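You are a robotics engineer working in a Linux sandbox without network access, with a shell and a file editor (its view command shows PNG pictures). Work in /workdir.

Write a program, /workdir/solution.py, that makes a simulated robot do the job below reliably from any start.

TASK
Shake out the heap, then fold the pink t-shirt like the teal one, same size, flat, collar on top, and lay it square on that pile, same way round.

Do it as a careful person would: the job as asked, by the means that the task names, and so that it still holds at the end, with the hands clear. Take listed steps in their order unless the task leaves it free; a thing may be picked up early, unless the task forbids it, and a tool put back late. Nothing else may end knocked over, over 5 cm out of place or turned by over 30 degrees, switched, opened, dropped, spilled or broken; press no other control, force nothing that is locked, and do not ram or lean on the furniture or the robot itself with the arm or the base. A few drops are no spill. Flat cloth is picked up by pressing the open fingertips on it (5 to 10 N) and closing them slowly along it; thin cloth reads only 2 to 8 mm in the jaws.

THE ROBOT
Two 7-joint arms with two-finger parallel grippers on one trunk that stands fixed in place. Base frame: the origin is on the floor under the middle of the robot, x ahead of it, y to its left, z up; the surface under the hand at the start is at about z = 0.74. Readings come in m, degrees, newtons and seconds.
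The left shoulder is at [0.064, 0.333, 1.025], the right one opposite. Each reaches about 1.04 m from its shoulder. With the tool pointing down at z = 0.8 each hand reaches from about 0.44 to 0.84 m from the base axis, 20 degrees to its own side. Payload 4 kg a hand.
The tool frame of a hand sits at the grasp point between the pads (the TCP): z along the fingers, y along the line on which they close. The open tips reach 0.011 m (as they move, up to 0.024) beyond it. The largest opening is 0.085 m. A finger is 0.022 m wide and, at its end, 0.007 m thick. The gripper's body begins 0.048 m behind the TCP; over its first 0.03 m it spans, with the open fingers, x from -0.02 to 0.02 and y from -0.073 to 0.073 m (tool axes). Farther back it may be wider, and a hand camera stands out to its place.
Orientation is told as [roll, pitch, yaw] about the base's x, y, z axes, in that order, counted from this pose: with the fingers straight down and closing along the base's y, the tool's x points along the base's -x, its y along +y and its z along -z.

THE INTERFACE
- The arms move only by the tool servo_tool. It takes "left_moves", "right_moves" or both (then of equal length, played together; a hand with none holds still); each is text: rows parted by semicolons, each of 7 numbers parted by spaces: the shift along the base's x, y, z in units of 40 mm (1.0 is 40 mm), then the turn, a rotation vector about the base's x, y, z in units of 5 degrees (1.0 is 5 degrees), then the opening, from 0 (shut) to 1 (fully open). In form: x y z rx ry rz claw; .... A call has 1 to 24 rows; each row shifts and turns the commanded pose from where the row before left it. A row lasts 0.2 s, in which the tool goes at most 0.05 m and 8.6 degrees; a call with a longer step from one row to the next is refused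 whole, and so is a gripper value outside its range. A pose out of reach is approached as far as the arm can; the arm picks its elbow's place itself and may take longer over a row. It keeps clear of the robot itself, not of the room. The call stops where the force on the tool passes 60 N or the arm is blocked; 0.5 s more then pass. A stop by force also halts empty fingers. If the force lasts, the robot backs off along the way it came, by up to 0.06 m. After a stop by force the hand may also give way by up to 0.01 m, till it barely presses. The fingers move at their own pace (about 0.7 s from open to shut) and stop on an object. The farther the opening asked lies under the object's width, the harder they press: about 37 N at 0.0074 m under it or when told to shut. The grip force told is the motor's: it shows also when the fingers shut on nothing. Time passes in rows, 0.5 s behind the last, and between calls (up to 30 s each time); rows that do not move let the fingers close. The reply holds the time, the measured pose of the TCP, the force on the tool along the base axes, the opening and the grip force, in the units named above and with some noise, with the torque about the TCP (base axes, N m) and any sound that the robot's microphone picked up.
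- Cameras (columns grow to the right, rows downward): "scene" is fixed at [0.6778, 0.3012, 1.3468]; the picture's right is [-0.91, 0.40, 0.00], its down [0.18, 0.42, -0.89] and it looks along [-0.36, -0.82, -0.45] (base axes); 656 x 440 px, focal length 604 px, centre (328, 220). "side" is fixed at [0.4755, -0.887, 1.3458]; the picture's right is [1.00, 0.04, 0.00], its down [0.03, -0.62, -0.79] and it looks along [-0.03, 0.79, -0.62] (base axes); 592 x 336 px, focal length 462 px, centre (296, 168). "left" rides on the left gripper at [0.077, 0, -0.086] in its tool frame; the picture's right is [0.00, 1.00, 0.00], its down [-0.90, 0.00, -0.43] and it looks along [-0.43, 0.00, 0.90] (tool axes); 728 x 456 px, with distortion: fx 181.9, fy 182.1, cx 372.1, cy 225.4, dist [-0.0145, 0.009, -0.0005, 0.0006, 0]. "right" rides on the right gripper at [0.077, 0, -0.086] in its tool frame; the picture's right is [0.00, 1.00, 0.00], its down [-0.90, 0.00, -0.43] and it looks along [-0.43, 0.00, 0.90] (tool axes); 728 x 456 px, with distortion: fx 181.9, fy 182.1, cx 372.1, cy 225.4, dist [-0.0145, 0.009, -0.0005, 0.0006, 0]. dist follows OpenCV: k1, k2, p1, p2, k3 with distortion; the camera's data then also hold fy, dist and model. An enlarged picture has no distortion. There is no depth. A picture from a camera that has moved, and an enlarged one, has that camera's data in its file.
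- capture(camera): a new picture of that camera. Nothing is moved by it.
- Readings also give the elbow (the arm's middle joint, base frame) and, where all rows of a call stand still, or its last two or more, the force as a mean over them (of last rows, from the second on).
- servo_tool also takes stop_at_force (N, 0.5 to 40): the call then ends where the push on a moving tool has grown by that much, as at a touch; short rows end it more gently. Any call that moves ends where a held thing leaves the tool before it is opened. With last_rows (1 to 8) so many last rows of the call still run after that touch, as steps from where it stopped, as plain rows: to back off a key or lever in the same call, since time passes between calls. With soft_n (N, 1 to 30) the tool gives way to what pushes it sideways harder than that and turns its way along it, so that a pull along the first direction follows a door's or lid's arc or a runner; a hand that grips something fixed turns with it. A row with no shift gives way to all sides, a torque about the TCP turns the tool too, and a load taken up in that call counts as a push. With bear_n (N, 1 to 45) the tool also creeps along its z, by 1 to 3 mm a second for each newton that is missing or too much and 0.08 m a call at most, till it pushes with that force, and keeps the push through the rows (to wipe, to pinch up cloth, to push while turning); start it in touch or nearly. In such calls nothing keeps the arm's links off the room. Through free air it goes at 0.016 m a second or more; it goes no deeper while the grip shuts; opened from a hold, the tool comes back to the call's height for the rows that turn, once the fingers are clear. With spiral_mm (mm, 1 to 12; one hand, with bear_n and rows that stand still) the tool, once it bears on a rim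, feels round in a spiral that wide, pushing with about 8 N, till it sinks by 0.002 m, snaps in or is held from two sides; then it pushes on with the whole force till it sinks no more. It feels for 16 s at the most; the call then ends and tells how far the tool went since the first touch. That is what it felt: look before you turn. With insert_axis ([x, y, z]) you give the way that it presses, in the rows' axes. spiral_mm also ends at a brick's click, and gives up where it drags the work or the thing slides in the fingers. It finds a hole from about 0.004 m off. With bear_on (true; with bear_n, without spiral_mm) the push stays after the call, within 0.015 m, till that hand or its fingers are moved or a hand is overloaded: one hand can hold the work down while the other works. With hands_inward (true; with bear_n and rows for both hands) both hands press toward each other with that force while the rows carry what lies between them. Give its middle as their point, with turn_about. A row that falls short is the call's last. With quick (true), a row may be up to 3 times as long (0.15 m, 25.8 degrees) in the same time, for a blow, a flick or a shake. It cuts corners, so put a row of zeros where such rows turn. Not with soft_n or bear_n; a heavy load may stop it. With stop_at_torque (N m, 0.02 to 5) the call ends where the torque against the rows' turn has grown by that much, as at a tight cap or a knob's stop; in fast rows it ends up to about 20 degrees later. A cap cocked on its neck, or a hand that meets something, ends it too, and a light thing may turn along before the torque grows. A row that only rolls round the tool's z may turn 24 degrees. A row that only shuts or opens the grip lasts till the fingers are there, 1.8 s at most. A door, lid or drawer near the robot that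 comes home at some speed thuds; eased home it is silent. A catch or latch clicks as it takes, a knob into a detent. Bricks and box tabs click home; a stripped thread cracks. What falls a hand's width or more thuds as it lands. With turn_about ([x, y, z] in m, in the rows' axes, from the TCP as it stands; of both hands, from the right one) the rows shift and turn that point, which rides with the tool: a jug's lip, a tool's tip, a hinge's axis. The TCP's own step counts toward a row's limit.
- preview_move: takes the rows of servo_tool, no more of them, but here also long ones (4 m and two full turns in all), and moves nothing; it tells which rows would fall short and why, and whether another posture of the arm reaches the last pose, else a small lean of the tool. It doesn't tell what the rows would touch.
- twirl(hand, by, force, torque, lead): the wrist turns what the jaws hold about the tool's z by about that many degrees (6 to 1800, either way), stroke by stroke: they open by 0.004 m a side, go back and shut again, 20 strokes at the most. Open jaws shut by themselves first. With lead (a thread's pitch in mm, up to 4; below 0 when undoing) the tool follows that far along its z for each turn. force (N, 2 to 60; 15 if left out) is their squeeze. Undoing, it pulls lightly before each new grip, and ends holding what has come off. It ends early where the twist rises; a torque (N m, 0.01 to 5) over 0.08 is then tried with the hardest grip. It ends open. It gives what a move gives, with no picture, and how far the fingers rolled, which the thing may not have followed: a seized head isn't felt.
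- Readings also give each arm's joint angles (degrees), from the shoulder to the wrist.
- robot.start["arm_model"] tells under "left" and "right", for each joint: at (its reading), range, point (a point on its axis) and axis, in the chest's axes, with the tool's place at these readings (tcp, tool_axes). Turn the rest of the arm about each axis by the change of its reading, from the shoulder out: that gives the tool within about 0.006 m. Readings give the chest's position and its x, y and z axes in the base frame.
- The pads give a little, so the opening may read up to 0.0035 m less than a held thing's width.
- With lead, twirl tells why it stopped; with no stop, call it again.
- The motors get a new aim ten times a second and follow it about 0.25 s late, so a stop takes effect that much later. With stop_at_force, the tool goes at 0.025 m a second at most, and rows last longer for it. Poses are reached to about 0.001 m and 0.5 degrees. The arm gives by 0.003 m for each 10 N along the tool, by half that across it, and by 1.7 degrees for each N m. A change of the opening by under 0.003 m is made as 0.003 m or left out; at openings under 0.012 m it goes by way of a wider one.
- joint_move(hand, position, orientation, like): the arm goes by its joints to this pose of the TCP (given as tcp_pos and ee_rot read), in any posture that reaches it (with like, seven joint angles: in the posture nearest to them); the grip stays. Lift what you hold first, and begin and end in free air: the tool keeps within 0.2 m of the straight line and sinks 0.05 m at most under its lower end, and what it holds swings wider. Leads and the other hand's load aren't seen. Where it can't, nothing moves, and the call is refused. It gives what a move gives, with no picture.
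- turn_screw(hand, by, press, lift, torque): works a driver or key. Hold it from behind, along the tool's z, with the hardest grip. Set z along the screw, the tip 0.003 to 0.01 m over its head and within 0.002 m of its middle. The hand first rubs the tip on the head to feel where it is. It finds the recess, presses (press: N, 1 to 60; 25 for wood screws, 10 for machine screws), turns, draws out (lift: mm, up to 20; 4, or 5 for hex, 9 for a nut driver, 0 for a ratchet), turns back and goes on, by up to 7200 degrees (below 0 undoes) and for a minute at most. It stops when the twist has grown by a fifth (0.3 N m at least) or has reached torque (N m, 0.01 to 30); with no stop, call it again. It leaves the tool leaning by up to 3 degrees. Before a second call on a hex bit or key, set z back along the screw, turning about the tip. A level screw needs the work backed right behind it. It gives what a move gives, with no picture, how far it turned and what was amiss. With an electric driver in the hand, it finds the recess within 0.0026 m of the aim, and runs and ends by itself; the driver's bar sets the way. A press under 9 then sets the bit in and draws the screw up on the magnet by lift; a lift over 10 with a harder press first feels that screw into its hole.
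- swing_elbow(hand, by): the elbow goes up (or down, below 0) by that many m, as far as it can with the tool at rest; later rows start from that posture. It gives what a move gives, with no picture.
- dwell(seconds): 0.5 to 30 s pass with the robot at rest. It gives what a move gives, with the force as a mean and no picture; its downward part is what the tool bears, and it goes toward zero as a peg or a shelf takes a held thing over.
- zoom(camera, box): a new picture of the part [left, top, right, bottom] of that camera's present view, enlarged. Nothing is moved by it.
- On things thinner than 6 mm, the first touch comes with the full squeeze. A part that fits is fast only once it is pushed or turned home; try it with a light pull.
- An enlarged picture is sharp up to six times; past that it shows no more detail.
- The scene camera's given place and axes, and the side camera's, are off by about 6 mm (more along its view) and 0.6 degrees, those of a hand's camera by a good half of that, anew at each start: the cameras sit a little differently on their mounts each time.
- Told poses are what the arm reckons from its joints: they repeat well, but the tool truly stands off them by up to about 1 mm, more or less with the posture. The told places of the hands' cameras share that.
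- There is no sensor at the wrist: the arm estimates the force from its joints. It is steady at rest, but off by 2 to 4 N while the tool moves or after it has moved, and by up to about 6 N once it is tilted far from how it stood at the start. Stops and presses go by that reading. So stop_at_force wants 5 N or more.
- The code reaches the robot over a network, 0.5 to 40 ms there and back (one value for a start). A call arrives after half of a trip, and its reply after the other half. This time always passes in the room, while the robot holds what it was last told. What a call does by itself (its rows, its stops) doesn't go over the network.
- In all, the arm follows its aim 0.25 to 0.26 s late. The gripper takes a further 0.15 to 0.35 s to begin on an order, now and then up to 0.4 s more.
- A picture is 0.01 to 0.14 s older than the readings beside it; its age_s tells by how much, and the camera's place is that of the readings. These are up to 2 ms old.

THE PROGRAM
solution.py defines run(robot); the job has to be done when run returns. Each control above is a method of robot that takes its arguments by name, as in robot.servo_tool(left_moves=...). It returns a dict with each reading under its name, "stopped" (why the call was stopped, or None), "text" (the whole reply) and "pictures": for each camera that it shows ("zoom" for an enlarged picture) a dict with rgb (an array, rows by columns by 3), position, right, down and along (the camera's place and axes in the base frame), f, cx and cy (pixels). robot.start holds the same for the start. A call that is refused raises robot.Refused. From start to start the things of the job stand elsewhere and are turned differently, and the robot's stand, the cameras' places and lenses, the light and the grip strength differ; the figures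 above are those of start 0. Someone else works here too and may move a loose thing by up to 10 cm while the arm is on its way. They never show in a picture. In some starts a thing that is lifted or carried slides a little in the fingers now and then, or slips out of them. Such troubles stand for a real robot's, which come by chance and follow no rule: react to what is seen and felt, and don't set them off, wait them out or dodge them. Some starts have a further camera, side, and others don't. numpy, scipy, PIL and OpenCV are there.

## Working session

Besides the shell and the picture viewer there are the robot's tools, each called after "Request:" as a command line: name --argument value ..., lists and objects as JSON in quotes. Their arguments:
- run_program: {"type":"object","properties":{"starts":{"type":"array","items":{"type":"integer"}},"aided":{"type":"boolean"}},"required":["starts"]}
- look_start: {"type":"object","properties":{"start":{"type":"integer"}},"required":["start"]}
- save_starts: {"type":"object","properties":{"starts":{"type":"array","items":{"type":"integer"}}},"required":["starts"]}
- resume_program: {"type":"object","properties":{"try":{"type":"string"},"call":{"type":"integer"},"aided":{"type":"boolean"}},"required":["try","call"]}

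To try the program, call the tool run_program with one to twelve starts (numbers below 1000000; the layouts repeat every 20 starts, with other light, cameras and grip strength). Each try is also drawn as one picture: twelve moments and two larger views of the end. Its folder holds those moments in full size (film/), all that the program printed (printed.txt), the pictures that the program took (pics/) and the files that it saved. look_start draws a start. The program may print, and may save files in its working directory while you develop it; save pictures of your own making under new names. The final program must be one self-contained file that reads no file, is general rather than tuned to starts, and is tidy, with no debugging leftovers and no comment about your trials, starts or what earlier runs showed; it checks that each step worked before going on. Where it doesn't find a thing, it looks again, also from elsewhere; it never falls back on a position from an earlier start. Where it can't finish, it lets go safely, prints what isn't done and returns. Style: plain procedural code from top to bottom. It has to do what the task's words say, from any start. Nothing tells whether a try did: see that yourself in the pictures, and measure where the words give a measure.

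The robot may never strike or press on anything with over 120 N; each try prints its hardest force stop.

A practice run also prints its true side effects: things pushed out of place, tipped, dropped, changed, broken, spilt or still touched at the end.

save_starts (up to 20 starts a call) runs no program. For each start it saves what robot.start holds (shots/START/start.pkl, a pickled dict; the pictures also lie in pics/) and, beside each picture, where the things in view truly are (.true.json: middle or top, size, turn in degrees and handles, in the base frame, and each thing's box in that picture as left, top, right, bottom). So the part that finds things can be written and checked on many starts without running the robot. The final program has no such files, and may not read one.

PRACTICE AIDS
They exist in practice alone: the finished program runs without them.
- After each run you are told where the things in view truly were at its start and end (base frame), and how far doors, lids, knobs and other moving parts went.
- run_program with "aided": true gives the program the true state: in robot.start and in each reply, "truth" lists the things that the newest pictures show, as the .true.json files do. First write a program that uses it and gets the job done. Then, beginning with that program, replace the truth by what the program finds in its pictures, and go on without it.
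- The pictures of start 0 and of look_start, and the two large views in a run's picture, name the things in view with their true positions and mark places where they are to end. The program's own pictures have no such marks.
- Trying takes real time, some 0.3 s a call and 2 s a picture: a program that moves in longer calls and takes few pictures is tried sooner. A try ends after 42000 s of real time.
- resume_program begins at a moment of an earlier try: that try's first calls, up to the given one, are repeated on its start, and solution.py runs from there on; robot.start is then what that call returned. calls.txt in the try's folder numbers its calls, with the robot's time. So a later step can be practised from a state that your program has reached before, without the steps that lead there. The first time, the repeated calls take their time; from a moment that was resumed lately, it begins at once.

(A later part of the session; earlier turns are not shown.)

```bash
cd /workdir; sed -n 450,900p dev/main.py
```

```text
def outline(mask):
    depth = depth_in(mask)
    return {"mask": mask, "depth": depth, "out": -unit(slope(blur(depth, 3)))}


def rim_of(seen):
    """Points along an outline, and the way outward at each."""
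    rims = cv2.findContours(seen["mask"].astype(np.uint8), cv2.RETR_EXTERNAL, cv2.CHAIN_APPROX_NONE)[0]
    columns, rows = max(rims, key=len)[::3, 0].T
    return GRID[rows, columns], seen["out"][rows, columns]


def on_outline(seen, spots, out, slack):
    return np.exp(-(at(seen["depth"], spots) / slack) ** 2) * np.clip((at(seen["out"], spots) / out).real - 0.8, 0, 1) / 0.2


def match(seen, points, out, reach):
    """Lay a stretch of rim on the outline, within reach of where it is.

    Returns the share of it that then lies there, and the shift and turn: place = shift + turn * point.
    """
    centre, span = points.mean(), np.arange(-4, 5)
    place, turn = centre, 1
    for step in reach / np.array([4, 12, 36]):
        places = (place + step * (span[:, None] + 1j * span)).reshape(-1, 1, 1)
        turns = turn * np.exp(2j * step * span)[:, None]
        shares = on_outline(seen, places + turns * (points - centre), turns * out, max(step, 0.006)).mean(-1)
        i, j = np.unravel_index((shares - 0.3 * abs(places[..., 0] - centre)).argmax(), shares.shape)
        place, turn = places[i, 0, 0], turns[j, 0]
    return shares[i, j], place - turn * centre, turn


def read(view, mask):
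    """A shirt's outline, the run of its knitted ribs, and its seams and edges."""
    seen = outline(mask)
    inner = seen["depth"] > 0.005
    light = np.log(view.sum(2) + 10)
    fine = (blur(light, 0.8) - blur(light * inner, 3) / (blur(inner, 3) + 1e-6)) * inner
    across = slope(np.clip(fine, -0.02, 0.02)) ** 2 * inner
    ribs = -blur(across, 6) / (blur(abs(across), 6) + 1e-9)
    rise = slope(blur(light, 0.9))
    bend_x, bend_y = slope(rise.real), slope(rise.imag)
    ridge = bend_x.real - bend_y.imag + 2j * bend_x.imag
    dark = (bend_x.real + bend_y.imag + abs(ridge)) / 2 * (seen["depth"] > 0.006)
    crossing = np.clip((dark - 0.008) / 0.010, 0, 1) * ((unit(ridge) * unit(blur(ribs, 14)).conj()).real > 0.3)
    lines = []
    for run in np.exp(2j * np.pi * np.arange(12) / 12):
        line = np.maximum(dark > 0.025, crossing) * ((-unit(ridge) / run).real > 0.7)
        lines.append(blur(cv2.dilate(np.clip(2 * blur(line, 1.5), 0, 1), np.ones((7, 7))), 3))
    seen["view"] = view  #D
    return dict(seen, ribs=ribs, dark=dark, ridge=unit(ridge), lines=np.dstack(lines), spots=GRID[::16, ::16][mask[::16, ::16]])


def look_at_shirt(flat=True):
    """The shirt on the table. Of a heap, only what both hands see at the same place counts."""
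    to_lookouts()
    follow_pile(0.006)
    view = plan_view("right", now["table"] + 0.005, is_pink, 2 if flat else 1)
    mask = patch(view, is_pink)
    if not flat:
        both = solid(mask & glance("left", now["table"] + 0.005, is_pink))
        mask = both if both.sum() > mask.sum() / 3 else mask
    return read(view, mask)


def rectangle(mask):
    """Middle, direction of the long side, length and width of a patch."""
    spots = GRID[mask]
    corners = cv2.boxPoints(cv2.minAreaRect(np.c_[spots.real, spots.imag].astype(np.float32))) @ [1, 1j]
    short, long = sorted(np.diff(corners)[:2], key=abs)
    return corners.mean(), unit(long), abs(long), abs(short)


def find_pile():
    """Note the teal shirt's place, size and outline. Its axis points to the collar, the narrow end."""
    view = plan_view("left", now["top"] - 0.016, is_teal, 1)
    seen = outline(patch(view, is_teal))
    middle, axis, length, width = rectangle(seen["mask"])
    along = ((GRID[seen["mask"]] - middle) / axis).real
    axis *= -np.sign(along[abs(along) > length / 2 - 0.02].sum())
    points, out = rim_of(seen)
    now["pile"] = {"middle": middle, "axis": axis, "length": length, "width": width,
                   "rim": (points - middle) / axis, "out": out / axis}
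    keep("pile", dict(seen, view=view)); log("  pile", middle, degrees(axis), length, width, truth("teal"))  #D


def follow_pile(least):
    """Note it if the pile is seen to have moved by more than least."""
    pile = now["pile"]
    seen = outline(glance("left", now["top"] - 0.016, is_teal))
    share, shift, turn = match(seen, pile["middle"] + pile["axis"] * pile["rim"], pile["axis"] * pile["out"], 0.12)
    middle = shift + turn * pile["middle"]
    log("  follow pile", share, middle - pile["middle"], degrees(turn), truth("teal").get("centre"), truth("teal").get("yaw"))  #D
    if share > 0.45 and abs(middle - pile["middle"]) + 0.15 * abs(turn - 1) > least:
        pile.update(middle=middle, axis=turn * pile["axis"])


def free_y():
    """The y at which the free table ends beside the pile."""
    rim = now["pile"]["middle"] + now["pile"]["axis"] * now["pile"]["rim"]
    return float(np.clip(rim.imag.min() - 0.03, -0.34, -0.20))


def hanging_length(hand):
    """How far the shirt hangs down from the right hand, as this hand's camera sees it."""
    camera = picture(hand)
    log("   pic", sorted(os.listdir("pics"))[-1], "hang", {k: v for k, v in truth().items() if k in ("own_corners", "neck", "lies_open")})  #D
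    top = here("right")
    side = xyz(1j * unit(complex(*(top - camera["position"])[:2])), 0)
    across, drop = np.meshgrid(np.arange(-0.25, 0.25, 0.004), np.arange(0, top[2] - now["table"], 0.004))
    mask = solid(is_pink(colours(camera, top + across[..., None] * side - drop[..., None] * [0, 0, 1])))
    return drop[mask].max() if mask.sum() > 50 else 0.35


# ---------------------------------------------------------------- telling how the shirt lies

def dots(corners, gap=0.02):
    """Points along one side of the shirt, and the way outward at each."""
    points, out = [], []
    for a, b in zip(corners, corners[1:]):
        count = max(1, round(abs(b - a) / gap))
        points += list(a + (b - a) * (np.arange(count) + 0.5) / count)
        out += [1j * unit(b - a)] * count
    return np.array(points), np.array(out)


def both_sides(points):
    return np.r_[points, np.conj(points)]


def drawing(half):
    corners = np.r_[half, np.conj(half)[::-1]] + SHEET
    mask = np.zeros((NX, NY), np.uint8)
    cv2.fillPoly(mask, [np.round(np.c_[corners.imag - Y0, corners.real - X0] / RES).astype(np.int32)], 1)
    return depth_in(mask)


WHOLE = drawing(OUTLINE)
LOOSE = drawing([HEM, 0.3 + 0.247j, 0.3 + 0.33j, 0.55 + 0.38j, 0.68 + 0.33j, COLLAR, NAPE])
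BODY = GRID[::16, ::16][drawing([HEM, ARMPIT, SHOULDER, NECK, COLLAR, NAPE])[::16, ::16] > 0.005] - SHEET
RIM, RIM_OUT = map(both_sides, dots(OUTLINE))
STITCH = both_sides(dots([0.015 + 0j, 0.015 + 0.24j])[0])


def mirror(spots, crease):
    """Mirror in a crease: a point on it and the way from it to where the cloth lies."""
    return crease[0] - crease[1] ** 2 * np.conj(spots - crease[0])


def beside(spots, crease):
    return ((spots - crease[0]) / crease[1]).real


def laid(points, directions, origin, axis, crease):
    """Where points of the shirt, and directions at them, lie when it is folded once."""
    spots = origin + axis * points
    over = beside(spots, crease) < 0
    return (np.where(over, mirror(spots, crease), spots),
            np.where(over, -crease[1] ** 2 * np.conj(axis * directions), axis * directions))


def line_at(seen, spots, run):
    return at(seen["lines"], spots, np.round(np.angle(run * run) / (2 * np.pi) * 12).astype(int) % 12)


def likeness(seen, origin, axis, hidden, crease, slack):
    """How well shirts that are folded once, with some cloth hidden in the crease, match the view."""
    origin, axis, hidden = origin[:, None], axis[:, None], hidden[:, None]
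    fold = (crease[0] - hidden * crease[1], crease[1])
    spots = laid(BODY, 1, origin, axis, fold)[0]
    spilt = np.clip(-at(seen["depth"], spots) / 0.025 - 0.2, 0, 1) * (beside(spots, crease) > 0)
    ribs, covered = unit(at(seen["ribs"], seen["spots"])), -1
    for spots, run in ((seen["spots"], axis), (mirror(seen["spots"], fold), fold[1] ** 2 * np.conj(axis))):
        points = (spots - origin) / axis + SHEET
        alike = np.clip((ribs / run ** 2).real - 0.6, 0, 1) / 0.4
        covered = np.maximum(covered, np.where(at(WHOLE, points) > -0.01, alike, np.clip(at(LOOSE, points) / 0.03, -1, 0)))
    spots, out = laid(RIM, RIM_OUT, origin, axis, fold)
    inner = 0.7 * line_at(seen, spots, 1j * out) * (at(seen["depth"], spots) > 0.02)
    rim = np.maximum(on_outline(seen, spots, out, slack), inner) * (beside(spots, crease) > 0.02)
    hem = line_at(seen, *laid(STITCH, 1j, origin, axis, fold))
    return (0.032 ** 2 * (5 * covered.sum(1) - 12 * spilt.sum(1))
            + 0.012 * (rim.sum(1) + hem.sum(1)) - 3 * hidden[:, 0])


def fit_shirt(seen, crease):
    """The best place for a shirt that is folded once, about where the hands laid it down."""
    spots = GRID[seen["mask"]]
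    ends = []
    for half in np.array_split(spots[np.argsort((spots / crease[1]).imag)], 2):
        ends.append(half[np.argsort(beside(half, crease))[:len(half) // 25]].mean())
    inward = unit(1j * (ends[0] - ends[1]))
    inward = unit(inward + crease[1]) if (inward / crease[1]).real > 0.97 else crease[1]
    crease = (np.mean(ends) - 0.008 * inward, inward)
    ribs = unit(seen["ribs"][seen["depth"] > 0.015][::20])
    runs = np.exp(1j * np.radians(np.arange(0, 180, 3)))
    main = runs[((ribs[:, None] / runs ** 2).real > 0.9).sum(0).argmax()]
    shifts = np.arange(-0.27, 0.28, 0.03)
    shifts = (shifts[:, None] + 1j * shifts).ravel()
    moves = np.array(list(np.ndindex(3, 3, 3, 3))) - 1
    best = {"score": -9}
    for run in main * np.exp(1j * np.radians([-7, 0, 7, 173, 180, 187])):
        origins = seen["spots"].mean() + shifts - 0.35 * run
        scores = likeness(seen, origins, np.full(len(shifts), run), np.full(len(shifts), 0.015), crease, 0.025)
        for _ in range(2):
            origin, axis, hidden = origins[scores.argmax()], run, 0.015
            scores[abs(origins - origin) < 0.09] = -9
            for step in (0.016, 0.016, 0.008, 0.008, 0.004, 0.004, 0.002):
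                axes = axis * np.exp(3j * step * moves[:, 2])
                tries = (origin + 0.35 * (axis - axes) + step * (moves[:, 0] + 1j * moves[:, 1]),
                         axes, np.clip(hidden + step * moves[:, 3], 0, 0.07))
                score = likeness(seen, *tries, crease, 0.015)
                origin, axis, hidden = (t[score.argmax()] for t in tries)
            if score.max() > best["score"]:
                best = {"score": score.max(), "origin": origin, "axis": axis, "crease": crease,
                        "fold": (crease[0] - hidden * inward, inward)}
    if beside(best["origin"] + 0.35 * best["axis"], best["fold"]) < 0:
        best["origin"], best["axis"] = mirror(best["origin"], best["fold"]), -inward ** 2 * np.conj(best["axis"])
    return best


def on_table(fit, points, directions=1):
    return laid(points, directions, fit["origin"], fit["axis"], fit["fold"])


def sided(points, side):
    return np.real(points) + 1j * side * np.imag(points)


def top_edge(out):
    """The point of the shoulder line that lies this far out from the middle."""
    return np.interp(out, np.imag([NECK, SHOULDER, SLEEVE]), np.real([NECK, SHOULDER, SLEEVE])) + 1j * out


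def just_inside(seen, spot, inset):
    for _ in range(3):
        spot = spot + at(seen["out"], spot) * (at(seen["depth"], spot) - inset)
    return complex(spot)


def free_hold(seen, fit, hand, point, inward):
    """Where a hand pinches this point of the rim, and how doubtful it is that nothing else lies there."""
    spot, run = on_table(fit, point + 0.016 * inward)
    holds_ = just_inside(seen, spot, 0.014) - unit(outward(hand, spot)) * np.arange(0, 0.035, 0.005)
    hold = next((s for s in holds_ if reaches(hand, s) and at(seen["depth"], s) > 0.008), None)
    if hold is None:
        return spot, 9
    other = (mirror(fit["origin"] + fit["axis"] * point, fit["fold"]) - fit["origin"]) / fit["axis"]
    if abs(other - point) < 0.14:
        return hold, 0.5 + abs(hold - spot) / 0.06
    return hold, (abs(hold - spot) / 0.03 + 4 * (at(WHOLE, other + SHEET) > -0.02) + 0.7 * (at(LOOSE, other + SHEET) > 0)
                  + ((at(seen["ribs"], just_inside(seen, spot, 0.035)) / run ** 2).real < 0.3))


def rim_holds(seen, fit, hand, side, choices):
    """For choices of rim point, way inward and drawback: the doubt, the place and the point that is held."""
    found = []
    for point, inward, drawback in choices:
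        point, inward = sided(point, side), sided(inward, side)
        spot, doubt = free_hold(seen, fit, hand, point, inward)
        found.append((doubt + drawback, spot, point + 0.016 * inward))
    return found


def hem_holds(seen, fit, side):
    return rim_holds(seen, fit, "right", side, [(HEM, 1 - 1j, 0), (0.19j, 1, 0.4), (0.14j, 1, 0.8)])


def shoulder_holds(seen, fit, side):
    choices = [(top_edge(out), -1, drawback) for out, drawback in ((0.185, 0), (0.14, 0.3), (0.24, 0.3), (0.30, 0.6))]
    return rim_holds(seen, fit, "left", side, choices + [(SLEEVE, -0.6 - 1.2j, 0.7)])


def side_holds(seen, fit):
    """The best two places to lift the shirt by one side: the shoulder in the left hand, the hem in the right."""
    best, least = None, 3.4
    for side in (1, -1):
        for hem in hem_holds(seen, fit, side):
            for top in shoulder_holds(seen, fit, side):
                if hem[0] + top[0] < least and (top[1] - hem[1]).imag > 0.22:
                    best, least = (top[1:], hem[1:]), hem[0] + top[0]
    log("  side holds", least, best)  #D
    return best


def open_side(fit):
    return 1 if (1j * fit["axis"] / fit["fold"][1]).real > 0 else -1


def find_collar(seen, origin, axis):
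    """The share of the collar's rim that shows near where it is guessed, and the shirt's place as that tells it."""
    points, out = map(both_sides, dots([top_edge(0.125), NECK, COLLAR, 0.66 + 0.04j, NAPE], 0.006))
    share, shift, turn = match(seen, origin + axis * points, axis * out, 0.045)
    return share, shift + turn * origin, turn * axis


def neckline(seen, origin, axis):
    """How plainly both halves of the front neckline's deep seam show on a shirt that lies so, from 0 to 1."""
    across, depths, best = np.arange(-0.058, 0.059, 0.004), np.arange(0.06, 0.125, RES)[:, None], 0
    for bend in (9, 12, 15):
        for aside in np.arange(-0.02, 0.021, 0.004):
            spots = origin + axis * (NAPE - depths + bend * across ** 2 + 1j * (across + aside))
            normal = axis * unit(1 - 2j * bend * across)
            seam = np.clip(at(seen["dark"], spots) / 0.008, 0, 1) * ((at(seen["ridge"], spots) / normal ** 2).real > 0.75)
            halves = np.split(cv2.dilate(seam, np.ones((4, 1))), 2, axis=1)
            best = max(best, np.minimum(*(half.mean(1) for half in halves)).max())
    return float(best)


def fold_holds(seen, fit):
    """The ends of the first fold's line, if the shirt lies flat and front up with its collar to the left."""
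    side, half = open_side(fit), now["pile"]["width"] / 2
    share, origin, axis = find_collar(seen, fit["origin"], fit["axis"])
    points, out = dots([-0.05j, HEM], 0.01)
    hem = on_outline(seen, *on_table(fit, sided(points, side), sided(out, side)), 0.02).mean()
    front = neckline(seen, origin, axis)
    log("  flat: collar", share, "hem", hem, "front", front, "score", fit["score"])  #D
    if fit["score"] < 1.5 or share < 0.45 or hem < 0.55 or front < 0.75 or fit["axis"].imag < 0.8:
        return None
    pair = []
    for hand, origin, axis, point, inward in (("left", origin, axis, top_edge(half + 0.019), -1),
                                              ("right", fit["origin"], fit["axis"], 1j * (half + 0.027), 1)):
        point = sided(point, side)
        line = origin + axis * (point + inward * np.arange(-0.03, 0.03, 0.001))
        inside = at(seen["depth"], line) > 0
        spot = line[inside.argmax()] + 0.014 * inward * axis
        if inside[0] or not inside[-6] or not reaches(hand, spot):
            log("  no fold hold", hand, spot, inside[0], inside[-6])  #D
            return None
        pair.append((spot, point + 0.014 * inward))
    return pair


def best_tip(seen):
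    """A corner of the shirt that sticks out, is smooth, and was not held last."""
    spots = rim_of(seen)[0]
    bulk = blur(seen["mask"], 14)
    smooth = abs(blur(seen["ribs"] * seen["mask"], 14)) / (bulk + 1e-6)
    worth = at(0.4 * smooth - 3 * bulk, spots) + 1.5 * abs(spots - seen["spots"].mean())
    for spot, weight in now["avoid"]:
        worth -= weight * np.exp(-(abs(spots - spot) / 0.15) ** 2)
    for tip in spots[np.argsort(-worth)]:
        spot, inward = tip_hold(seen["mask"], tip)
        if reaches("right", spot):
            return spot, inward
    raise Trouble("the shirt is out of reach")


def tip_hold(mask, tip):
    spots = GRID[mask]
    inward = unit(spots[abs(spots - tip) < 0.06].mean() - tip)
    return tip + 0.02 * inward, inward


def heading_along(hand, spot, direction):
    """The heading along this direction, or against it, that comes easiest to the hand."""
    easy = degrees(outward(hand, spot))
    return easy + np.clip((degrees(direction) - easy + 90) % 180 - 90, -55, 55)


# ---------------------------------------------------------------- shaking out

def aloft(hand, spot, height, tilt=None):
    return way(xyz(spot, now["table"] + height), degrees(outward(hand, spot)), tilt, 0)


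def hang_up(spot, inward, surface=None):
    """Pinch the shirt there with the right hand, lift it, shake it, and tell how long it hangs."""
    watch = {"left": [way([0.52, -0.04, now["table"] + 0.44], -62, 75)]}
    high, height = 0.54 - 0.52j, 0.86
    if surface is None:
        move(watch, 0.12, tag="watch")
        pinch({"right": (spot, heading_along("right", spot, inward), inward)}, over=0.1)
        move({"right": [aloft("right", (spot + high) / 2, 0.3), aloft("right", high, height, 55)]}, 0.135, tag="hang")
    else:
        move({"left": [way([0.3, 0.5, now["table"] + 0.44])]}, 0.12, tag="aside")
        pinch({"right": (spot, heading_along("right", spot, inward), inward)}, surface=surface, over=0.1)
        move({"right": [aloft("right", spot - 0.05j, 0.3, 30), aloft("right", (spot + high) / 2, 0.55, 55)]}, 0.1, tag="off")
        move({"right": [aloft("right", high, height, 55)]}, 0.135, tag="hang")
        to_lookout("left")
        move(watch, 0.12, tag="watch")
    swing = 0.06 * unit(outward("right", high))
    move({"right": [aloft("right", high - swing + k * swing, height - 0.04 * abs(k - 1)) for k in (-1, 1, -1, 1, 1)]}, 0.145, tag="shake")
    check_hold(["right"])
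    return hanging_length("left")


def lay_bundle(length):
    """Lay the hanging shirt down in a row."""
    start = 0.5 + 1j * (free_y() - 0.14)
    end = start - 1j * length
    move({"right": [aloft("right", start, length + 0.01, 30)]}, 0.12, tag="bundle")
    move({"right": [aloft("right", end, 0.06, 10)]}, 0.12, tag="bundle")
    let_go({"right": -1j}, 0.9)
    now["avoid"] = [(end, 2.0)]


def stretch(span, longest):
    """Part the hands till the cloth between them is just taut."""
    while True:
        along = (here("left") - here("right")) / span
        pull = (np.array(now["right_ft_force"]) - now["left_ft_force"]) @ along / 2
        log("  span", span, "pull", pull)  #D
        if pull > 2.8 or span + 0.01 > longest:
            return span - np.clip((pull - 3) * 0.008, 0, 0.04)
        more = min(0.03, longest - span)
        move({"right": [way(here("right") - more * along)]}, tag="stretch")
        span += more


def abreast(x, y, span, height, heading, tilt):
    """Waypoints for both hands, the left one at x, y and the right one span to the right of it."""
    return [way([x, y, now["table"] + height], heading, tilt, 0), way([x, y - span, now["table"] + height], heading, tilt / 2, 0)]


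def together(*pairs):
    return dict(zip(HANDS, zip(*pairs)))


def spread_by_ends(length):
    """Take the lowest corner with the left hand, stretch the shirt and lay it away from the robot."""
    y = free_y() - 0.02
    foot = 0.46 + 1j * (y - 0.09)
    move({"right": [aloft("right", foot, length, 60), aloft("right", foot + 0.07 - 0.2j, length - 0.22, 30)],
          "left": [way([0.5, -0.03, now["table"] + 0.36], -55, 55), way(xyz(foot - 0.04 + 0.12j, now["table"] + 0.25), -62, 28, 0, 0.8)]}, 0.09, tag="drag")
    mask = glance("left", now["table"] + 0.004, is_pink)
    if not mask.any():
        raise Trouble("the low end is not in view")
    spots = GRID[mask]
    lead = (spots / unit(-0.3 + 1j)).real
    spot, inward = tip_hold(mask, spots[lead > lead.max() - 0.006].mean())
    log("  tip", spot, inward)  #D
    if abs(spot - foot) > 0.2 or not reaches("left", spot):
        raise Trouble("the low end did not come down on the table")
    pinch({"left": (spot, heading_along("left", spot, inward), inward)}, 0.5, over=0.02)
    span = length - 0.125
    move(together([way([0.42, y, now["table"] + 0.3], -62, 25), way([0.48, y - span + 0.12, now["table"] + 0.56], -50, 30)],
                  abreast(0.36, y, span, 0.6, -68, 55)), 0.11, tag="spread")
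    check_hold(HANDS)
    span = stretch(span, min(length + 0.03, 0.8))
    left = min(0.665, farthest_x("left", y, 0.01, REACH) - 0.03) + 1j * y
    rights = left - 1j * span * np.exp(-1j * np.radians(np.arange(40)))
    right = next((spot for spot in rights if reaches("right", spot + 0.025)), rights[-1])
    move(together(abreast(0.25, y, span, 0.52, -72, 50), abreast(0.25, y, span, 0.47, -72, 50),
                  [aloft("left", left, 0.025, 30), aloft("right", right, 0.025, 30)]), 0.08, tag="lay")
    check_hold(HANDS)
    let_go({h: 1 for h in HANDS})
    now.update(crease=(left, unit(1j * (left - right))), avoid=[(left, 0.5), (right, 0.5)])


def lay_by_side(pair, folding):
```

```bash
cd /workdir; sed -n 900,1320p dev/main.py
```

```text
def lay_by_side(pair, folding):
    """Lift the shirt by two points of one side, swing it out and lay it down, turned over, toward the robot."""
    (a, point_a), (b, point_b) = pair
    line = unit(b - a)
    headings = [degrees(line) if folding else heading_along(h, spot, line) for h, spot in zip(HANDS, (a, b))]
    a, b = pinch({"left": (a, headings[0], line), "right": (b, headings[1], -line)}, 0.45 if folding else 0.55).values()
    span = abs(b - a) - (0 if folding else 0.025)
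    rim = (both_sides([HEM, SHOULDER, COLLAR]) - point_a) / unit(point_b - point_a)
    y = free_y() + max(rim.real.min(), -0.1)
    move(together([way(xyz(s, now["table"] + 0.12)) for s in (a, a + span * line)], abreast(0.40, y, span, 0.62, -75, 55)), 0.11, tag="lift")
    check_hold(HANDS)
    far = min(0.785 if folding else 0.72, farthest_x("left", y, 0.48, 0.99), farthest_x("right", y - span, 0.48, 0.99))
    if folding:
        x = far - 0.39
        down = [abreast(x + 0.06, y, span, 0.05, -85, 5), abreast(x + 0.03, y, span, 0.026, -85, 5)]
    else:
        span = stretch(span, max(abs(b - a), abs(point_b - point_a)) + 0.02)
        x, down = 0.255, []
    move(together(abreast(0.31, y, span, 0.62, -70, 58)), 0.13, tag="back")
    move(together(abreast(0.55, y, span, 0.56, -60, 60), abreast(far, y, span, 0.48, -55, 60),
                  abreast(far - 0.15, y, span, 0.30, -65, 35), *down, abreast(x, y, span, 0.02, -85, 5)), 0.13, tag="swing")
    check_hold(HANDS)
    let_go({h: -1 for h in HANDS})
    now["crease"] = x + 1j * y, 1 + 0j


def hold_on_pile():
    """A place near the collar's end where the shirt covers the pile, if it does."""
    to_lookouts()
    follow_pile(0.006)
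    inside = np.minimum(depth_in(glance("left", now["top"] + 0.006, is_pink)), on_pile(GRID) - 0.015)
    spots = GRID[inside > 0.022]
    if len(spots):
        local = (spots - now["pile"]["middle"]) / now["pile"]["axis"]
        return spots[(local.real - abs(local.imag)).argmax()]
    return None


def open_further():
    """One step toward a flat shirt. Returns the holds for the first fold once it is flat."""
    crease = now["crease"]
    spot = None if crease else hold_on_pile()
    if spot is not None:
        late(7000)  #D
        length = hang_up(spot, -now["pile"]["axis"], now["top"] + 0.004)
    else:
        seen = look_at_shirt(flat=bool(crease))
        fit = fit_shirt(seen, crease) if crease else {"score": 0}
        log("  fit", fit)  #D
        doubt = 9
        if fit["score"] > 0.95:
            pair = fold_holds(seen, fit)
            if pair:
                keep("fold_side", seen, fit, [p[0] for p in pair])  #D
                return pair
            pair = side_holds(seen, fit)
            if pair and now["turns"] < 4:
                keep("side", seen, fit, [p[0] for p in pair]); late(8800)  #D
                now["turns"] += 1
                return lay_by_side(pair, False)
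            doubt, spot, _ = min(hem_holds(seen, fit, 1) + hem_holds(seen, fit, -1), key=lambda hold: hold[0])
            inward = -at(seen["out"], spot)
        if doubt > 2.2:
            spot, inward = best_tip(seen)
        keep("tip" if doubt > 2.2 else "hem", seen, fit if crease else None, [spot]); late(7500)  #D
        length = hang_up(spot, inward)
    now["turns"] = 0
    log("  length", length)  #D
    return lay_bundle(length) if length < 0.58 else spread_by_ends(length)


def put_down():
    """Lower whatever is held to the table beside the pile, let go, and draw the hands back."""
    full = [h for h in HANDS if now["aim"][h][6] == 0 and holds(h)]
    spots = {"left": 0.44 + 1j * (free_y() - 0.08), "right": 0.52 + 1j * (free_y() - 0.45)}
    steps = [{h: [way(grip=0.8)]} for h in HANDS if h not in full]
    steps += [{h: [way(here(h) + [0, 0.2 * k, max(now["table"] + 0.3 - here(h)[2], 0)])]}
              for h, k in (("right", -1), ("left", 1)) if h not in full]
    if full:
        steps += [{h: [way(here(h) + [0, 0, 0.1 * (here(h)[2] < now["table"] + 0.25)]), aloft(h, spots[h], 0.3, 30)] for h in full},
                  {h: [aloft(h, spots[h], 0.08, 15)] for h in full},
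                  {h: [way(grip=0.9)] for h in full}]
        steps += [{h: [aloft(h, spots[h], 0.3)]} for h in full[::-1]]
    for ways in steps:
        try:
            move(ways, 0.1, tag="put down")
        except Trouble as trouble:
            print("While letting go:", trouble)


# ---------------------------------------------------------------- folding

def near_edge(seen, guess):
    """The straight edge that lies near the guessed crease: its two ends and the way inward from it."""
    spots = (GRID[seen["mask"]] - guess[0]) / guess[1]
    spots = spots[abs(spots.real) < 0.07]
    if len(spots) < 1000 or np.ptp(spots.imag) < 0.2:
        raise Trouble("the folded edge is not where it was laid")
    low, high = np.percentile(spots.imag, [1, 99])
    columns = np.arange(low + 0.03, high - 0.03, 0.01)
    front = np.array([spots.real[abs(spots.imag - y) < 0.004].min(initial=0.07) for y in columns])
    off = abs(front - np.polyval(np.polyfit(columns, front, 1), columns))
    slant, shift = np.polyfit(columns[off <= np.percentile(off, 70)], front[off <= np.percentile(off, 70)], 1)
    inward = unit(1 - 1j * slant)
    local = (spots - shift) / inward
    strip = local.imag[abs(local.real - INSET) < 0.003]
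    return [guess[0] + guess[1] * (shift + inward * 1j * v) for v in (strip.max(), strip.min())], guess[1] * inward


def collar_beside(seen, end, along, inward):
    """The point of the folded edge that is level with the collar's tips, and how far the collar's middle lies from it."""
    half = now["pile"]["width"] / 2
    share, origin, axis = find_collar(seen, end + half * inward - top_edge(half - INSET).real * along, along)
    tips = (origin + axis * COLLAR.real - end) / along
    log("  collar", share, tips, degrees(axis / along), "true", beside(complex(*truth().get("neck", [0, 0])[:2]), (end, inward)))  #D
    if share < 0.4 or abs(abs(tips.imag) - half) > 0.025:
        raise Trouble("the collar does not lie in the middle")
    return end + tips.real * along, abs(tips.imag)


def follow_collar(lower):
    """Note where the lower layer has slid to: place = shift + turn * place before."""
    seen = outline(glance("left", now["table"] + 0.005, is_pink))
    share, more, twist = match(seen, lower["shift"] + lower["turn"] * lower["rim"], lower["turn"] * lower["out"], 0.07)
    if share < 0.5:
        raise Trouble("the collar is lost from view")
    lower.update(shift=more + twist * lower["shift"], turn=twist * lower["turn"])
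    log("  slid", share, lower["shift"] + (lower["turn"] - 1) * lower["left"], degrees(lower["turn"])); keep("hover", dict(seen, view=now["glance"]), None, list((lower["shift"] + lower["turn"] * lower["rim"])[::4]) + [lower["shift"] + lower["turn"] * lower["left"]])  #D


def fold_in_half(collar, hem, inward):
    """Carry the hem over toward the collar, following the lower layer as it slides.

    Returns the place where the hem was put down, and the way inward from the folded edge.
    """
    along = unit(collar - hem)
    points, out = rim_of(outline(glance("left", now["table"] + 0.005, is_pink)))
    ahead, inside = beside(points, (collar, along)), beside(points, (collar, inward))
    marks = (ahead > -0.055 - 0.3 * inside) & (points.real < 0.79)
    lower = {"rim": points[marks], "out": out[marks], "shift": 0, "turn": 1}
    lower["left"] = collar  #D
    start = pinch({"right": (hem + 0.015 * along + 0.016 * inward, degrees(inward), along)}, 0.38)["right"]
    snap("right", "end held")  #D
    short = 2 * (now["pile"]["length"] - 0.008) + BEND + beside(start, (collar, along))
    end = collar - short * along + 0.016 * inward
    heading = now["aim"]["right"][3]

    def on_arc(share, aside, height):
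        spot = start + (end - start) * share + aside * inward
        return way(xyz(lower["shift"] + lower["turn"] * spot, now["table"] + height), heading + degrees(lower["turn"]), 0)

    for stage in (((0.05, 0.01, 0.10), (0.25, 0.04, 0.19), (0.5, 0.07, 0.23), (0.7, 0.06, 0.20), (0.86, 0.035, 0.15)),
                  ((0.96, 0.01, 0.08), (1, 0, 0.035)), ((1, 0, 0.017),)):
        follow_collar(lower)
        move({"right": [on_arc(*point) for point in stage]}, 0.07, tag="carry")
        snap("scene", "carry")  #D
    log("  NOTE short", short)  #D
    check_hold(["right"])
    spot = complex(*here("right")[:2])
    move({"right": [way(grip=0.3), way(here("right") + xyz(0.06 * along, -0.002), rows=3), way(here("right") + xyz(0.065 * along, 0.15))]}, 0.08, tag="sweep")
    return spot, lower["turn"] * inward


def hold_edge(centre, direction, span, height, leans, tilts):
    """Waypoints for both hands on a level edge, the left one ahead in that direction."""
    return [way(xyz(centre + k * span / 2 * direction, height), degrees(direction), tilt, lean)
            for k, tilt, lean in zip((1, -1), tilts, leans)]


def high_pose():
    """Leans and tilts of the hands high over the pile, where the left one must stay under the shelf."""
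    return (-45, 20), (np.interp(now["pile"]["middle"].real, [0.46, 0.58], [20, 58]), 16)


def lift_package(hem, inward):
    """Lift the half-folded shirt by its folded edge. Returns the span, and how to shift the hands over the pile."""
    seen = look_at_shirt()
    (left, right), inward = near_edge(seen, (hem - 0.016 * inward, inward))
    along = unit(left - right)
    keep("lift", seen, None, [hem, left, right]); snap("scene", "half done")  #D
    collar, gap = collar_beside(seen, left, along, inward)
    length, upper = abs(collar - right), beside(hem, (right, along))
    log("  package: length", length, "upper", upper, "hem off", beside(hem, (right, inward)))  #D
    if abs(length - now["pile"]["length"]) > 0.025:
        raise Trouble("the half fold is in the wrong place")
    heading = degrees(along)
    spots = list(pinch({"left": (right + (upper - 0.005) * along + 0.014 * inward, heading - 12, inward),
                        "right": (right + 0.022 * along + 0.014 * inward, heading, inward)}, 0.6).values())
    span, centre = abs(spots[0] - spots[1]), np.mean(spots)
    pile, table = now["pile"], now["table"]
    high = table + SLEEVE.imag + pile["width"] / 2 + 0.07
    move(together(hold_edge(centre + 0.05 * inward, along, span, table + 0.15, (0, 0), (-10, 0)),
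                  hold_edge(centre + 0.08 * inward, along, span, high, (-30, -30), (-35, 0)),
                  hold_edge(centre + 0.02 * inward, along, span, high - 0.03, (-30, -30), (-35, 0)),
                  hold_edge(centre + 0.09 * inward, along, span, high, (-30, -30), (-35, 0))), 0.1, tag="lift")
    snaps("lifted")  #D
    move(together(hold_edge((centre + pile["middle"]) / 2 + 0.04, unit(along + pile["axis"]), span, high, (-50, -10), (20, 22))), 0.08, tag="turn")
    check_hold(HANDS)
    follow_pile(0.025)
    wider = np.clip(gap - pile["width"] / 2, -0.005, 0.005)
    return span, {"along": 0.028 + span / 2 - length / 2, "held": wider, "loose": -wider}


def lay_on_pile(span, trim):
    """Lay the hanging shirt on the pile in a zigzag: first its loose side, then the front over that."""
    pile, top = now["pile"], now["top"]
    axis, width = pile["axis"], pile["width"]
    across, middle = -1j * axis, pile["middle"] + axis * trim["along"]
    fold, held = trim["loose"] - width / 2, trim["held"] + width / 2
    front = held - fold
    loose = SLEEVE.imag - width / 2
    log("  lay", trim)  #D

    def hold(out, height, leans, tilts):
        return hold_edge(middle + across * out, axis, span, top + height, leans, tilts)

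    move(together(hold(fold + loose, front + loose + 0.005, *high_pose()),
                  hold(fold + loose, front + loose, *high_pose())), 0.06, tag="over pile")
    snaps("over pile")  #D
    move(together(hold(fold, front + 0.005, (-20, 22), (10, 0)), hold(fold, front, (-20, 22), (10, 0))), tag="flap")
    snaps("flap")  #D
    move(together(hold(held - 0.016, 0.028, (3, 14), (0, 0))), tag="panel")
    snaps("panel")  #D
    check_hold(HANDS)
    now["laid"] = [complex(*here(h)[:2]) for h in HANDS], trim
    now["lays"] += 1
    let_go({h: across for h in HANDS}, 0.45)


def inspect():
    """Judge the shirt on the pile. Returns its faults, and how far its edges lie beyond the pile's."""
    to_lookouts()
    follow_pile(0.01)
    view = plan_view("left", now["top"] + 0.006, is_pink)
    seen = read(view, patch(view, is_pink))
    keep("result", seen); snaps("result")  #D
    return judge(seen)


def extents(spots):
    """At the collar's end, at the other end, at the side that was held and at the loose side."""
    return np.array([spots.real.max(), -spots.real.min(), -spots.imag.min(), spots.imag.max()])


def judge(seen):
    pile = now["pile"]
    middle, axis = pile["middle"], pile["axis"]
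    rim = rim_of(seen)[0]
    beyond = extents((rim - middle) / axis) - extents(pile["rim"])
    _, shift, turn = match(seen, middle + axis * pile["rim"], axis * pile["out"], 0.04)
    middle, axis = shift + turn * middle, turn * axis
    model = np.c_[pile["rim"].real, pile["rim"].imag].astype(np.float32)
    out = np.array([-cv2.pointPolygonTest(model, (p.real, p.imag), True) for p in ((rim - middle) / axis).tolist()])
    share, origin, collar_axis = find_collar(seen, middle + axis * (pile["length"] / 2 - COLLAR.real), axis)
    aside = ((origin + collar_axis * NAPE - middle) / axis).imag
    front = neckline(seen, origin, collar_axis)
    chest = (seen["depth"] > 0.02) & (((GRID - origin) / collar_axis).real < NAPE.real - 0.11)
    creased = (seen["dark"][chest] > 0.025).mean() if chest.any() else 1
    faults = {ASKEW: abs(beyond).max() > 0.019,
              WIDTH: abs(beyond[2:].sum()) > 0.022,
              "it is too long or short": abs(beyond[:2].sum()) > 0.022,
              "a part sticks out or is missing": out.max() > 0.02 or out.min() < -0.035,
              "the collar is not on top in the middle": share < 0.4 or front < 0.7 or abs(aside) > 0.024,
              "it is creased": creased > 0.012}
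    log("  result", beyond, "out", out.max(), out.min(), "turn", degrees(turn), "collar", share, aside, front, "creased", creased, [f for f in faults if faults[f]], truth("teal"))  #D
    return [fault for fault, found in faults.items() if found], beyond


def lay_again(grips, trim, beyond):
    """Take the shirt off the pile by the edge that was held last, and lay it so that it comes square."""
    axis = now["pile"]["axis"]
    inward = 1j * axis
    spots = list(pinch({h: (s + 0.01 * inward, degrees(axis), inward) for h, s in zip(HANDS, grips)}, 0.5, now["top"] + 0.002).values())
    span, centre = abs(spots[0] - spots[1]), np.mean(spots)
    move(together(hold_edge(centre + 0.2 * inward, axis, span, now["top"] + 0.27, (-20, 22), (10, 0)),
                  hold_edge(centre + 0.1 * inward, axis, span, now["top"] + 0.53, *high_pose())), 0.08, tag="lift again")
    check_hold(HANDS)
    fixes = {"along": beyond[1] / 2 - beyond[0] / 2, "held": -beyond[2], "loose": beyond[3]}
    lay_on_pile(span, {name: trim[name] + 0.8 * np.clip(fixes[name], -0.03, 0.03) for name in trim})


def fold_and_lay():
    """From the first fold on."""
    seen = look_at_shirt()
    (left, right), inward = near_edge(seen, now["crease"])
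    keep("half", seen, None, [left, right])  #D
    collar, _ = collar_beside(seen, left, unit(left - right), inward)
    log("  first fold: length", abs(collar - right))  #D
    if abs(abs(collar - right) - COLLAR.real) > 0.04:
        raise Trouble("the first fold is not straight")
    now["lays"] = 0
    lay_on_pile(*lift_package(*fold_in_half(collar, right, inward)))


# ---------------------------------------------------------------- the job

def prepare():
    """Find the pile, and feel how high its top and the table are."""
    to_lookouts()
    find_pile()
    clear = -depth_in(glance("right", now["table"], is_pink))
    spot = max(0.42 - 1j * np.arange(0.6, 0.95, 0.05), key=lambda s: min(at(clear, s), 0.25))
    now["table"] = feel_height("right", spot, now["table"])
    now["top"] = feel_height("left", now["pile"]["middle"] - 0.05, now["table"] + 0.04)
    to_lookouts()
    find_pile()
    now["ready"] = True


def resumed(robot):  #D
    now.update(robot.start, robot=robot, table=0.74, top=0.778, ready=True, turns=0, t0=time.time(), last=time.time(), kept=0, id=17, crease=None, laid=None, avoid=[], lays=0)  #D
    now.update(robot.dwell(seconds=0.5)); now["sim"] = now["time"]  #D
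    now["shoulder"] = {"left": np.array([0.064, 0.333, 1.025]), "right": np.array([0.062, -0.335, 1.025])}  #D
    now["aim"] = {h: np.array([*LOOK[h][0], 0, 5, 0, 1.0]) for h in HANDS}  #D
    find_pile()  #D
    seen = look_at_shirt()  #D
    (left, right), inward = near_edge(seen, (0.385 - 0.24j, 1 + 0j))  #D
    keep("half", seen, None, [left, right])  #D
    collar, _ = collar_beside(seen, right, unit(right - left), inward)  #D
    globals()["follow_collar"] = lambda lower: None  #D
    spot, inward = fold_in_half(collar, left, inward)  #D
    keep("lift", look_at_shirt(), None, [spot, collar]); snap("scene", "done")  #D
def run(robot):
    began = time.time()
    now.clear()
    if robot.start.get("time", 99) > 50:  #D
        try: return resumed(robot)  #D
        except Exception: print(traceback.format_exc()[-600:]); return log(traceback.format_exc())  #D
    now.update(robot.start, robot=robot, table=0.74, top=0.78, ready=False, turns=0, crease=None, laid=None, avoid=[])
    now.update(t0=time.time(), last=time.time(), sim=now["time"], kept=0, id=int(os.path.basename(os.getcwd()).split("start")[-1].split("_")[0]))  #D
    chest = np.array(now["chest position"]), np.array(now["chest axes"])
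    now["shoulder"] = {h: chest[0] + np.array(now["arm_model"][h]["point"][1]) @ chest[1] for h in HANDS}
    now["aim"] = {h: np.array([0, 0, 0, 0, 0, 0, 1.0]) for h in HANDS}
    for hand in HANDS:
        resume(hand)
    for _ in range(70):
        faults = ["the shirt is not folded"]
        try:
            if not now["ready"]:
                prepare()
            if now["laid"]:
                faults, beyond = inspect()
                print("On the pile:", "; ".join(faults) or "folded neatly")
                if not faults or time.time() - began > LAST_START:
                    break
                laid, now["laid"] = now["laid"], None
                if set(faults) <= {ASKEW, WIDTH} and now["lays"] < 3:
                    late(10000)  #D
                    lay_again(*laid, beyond)
                    continue
            if time.time() - began > LAST_STEP:
                break
            pair = open_further()
            if pair:
                late(9500)  #D
                lay_by_side(pair, True)
                fold_and_lay()
        except Trouble as trouble:
            print("Looking again, because", trouble)
            log("TROUBLE", trouble)  #D
            if "pile" in now:
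                put_down()
        except Exception:  #D
            print(traceback.format_exc()[-400:]); log(traceback.format_exc())  #D
            break  #D
    print("Not done: " + "; ".join(faults) if faults else "Done.")
```

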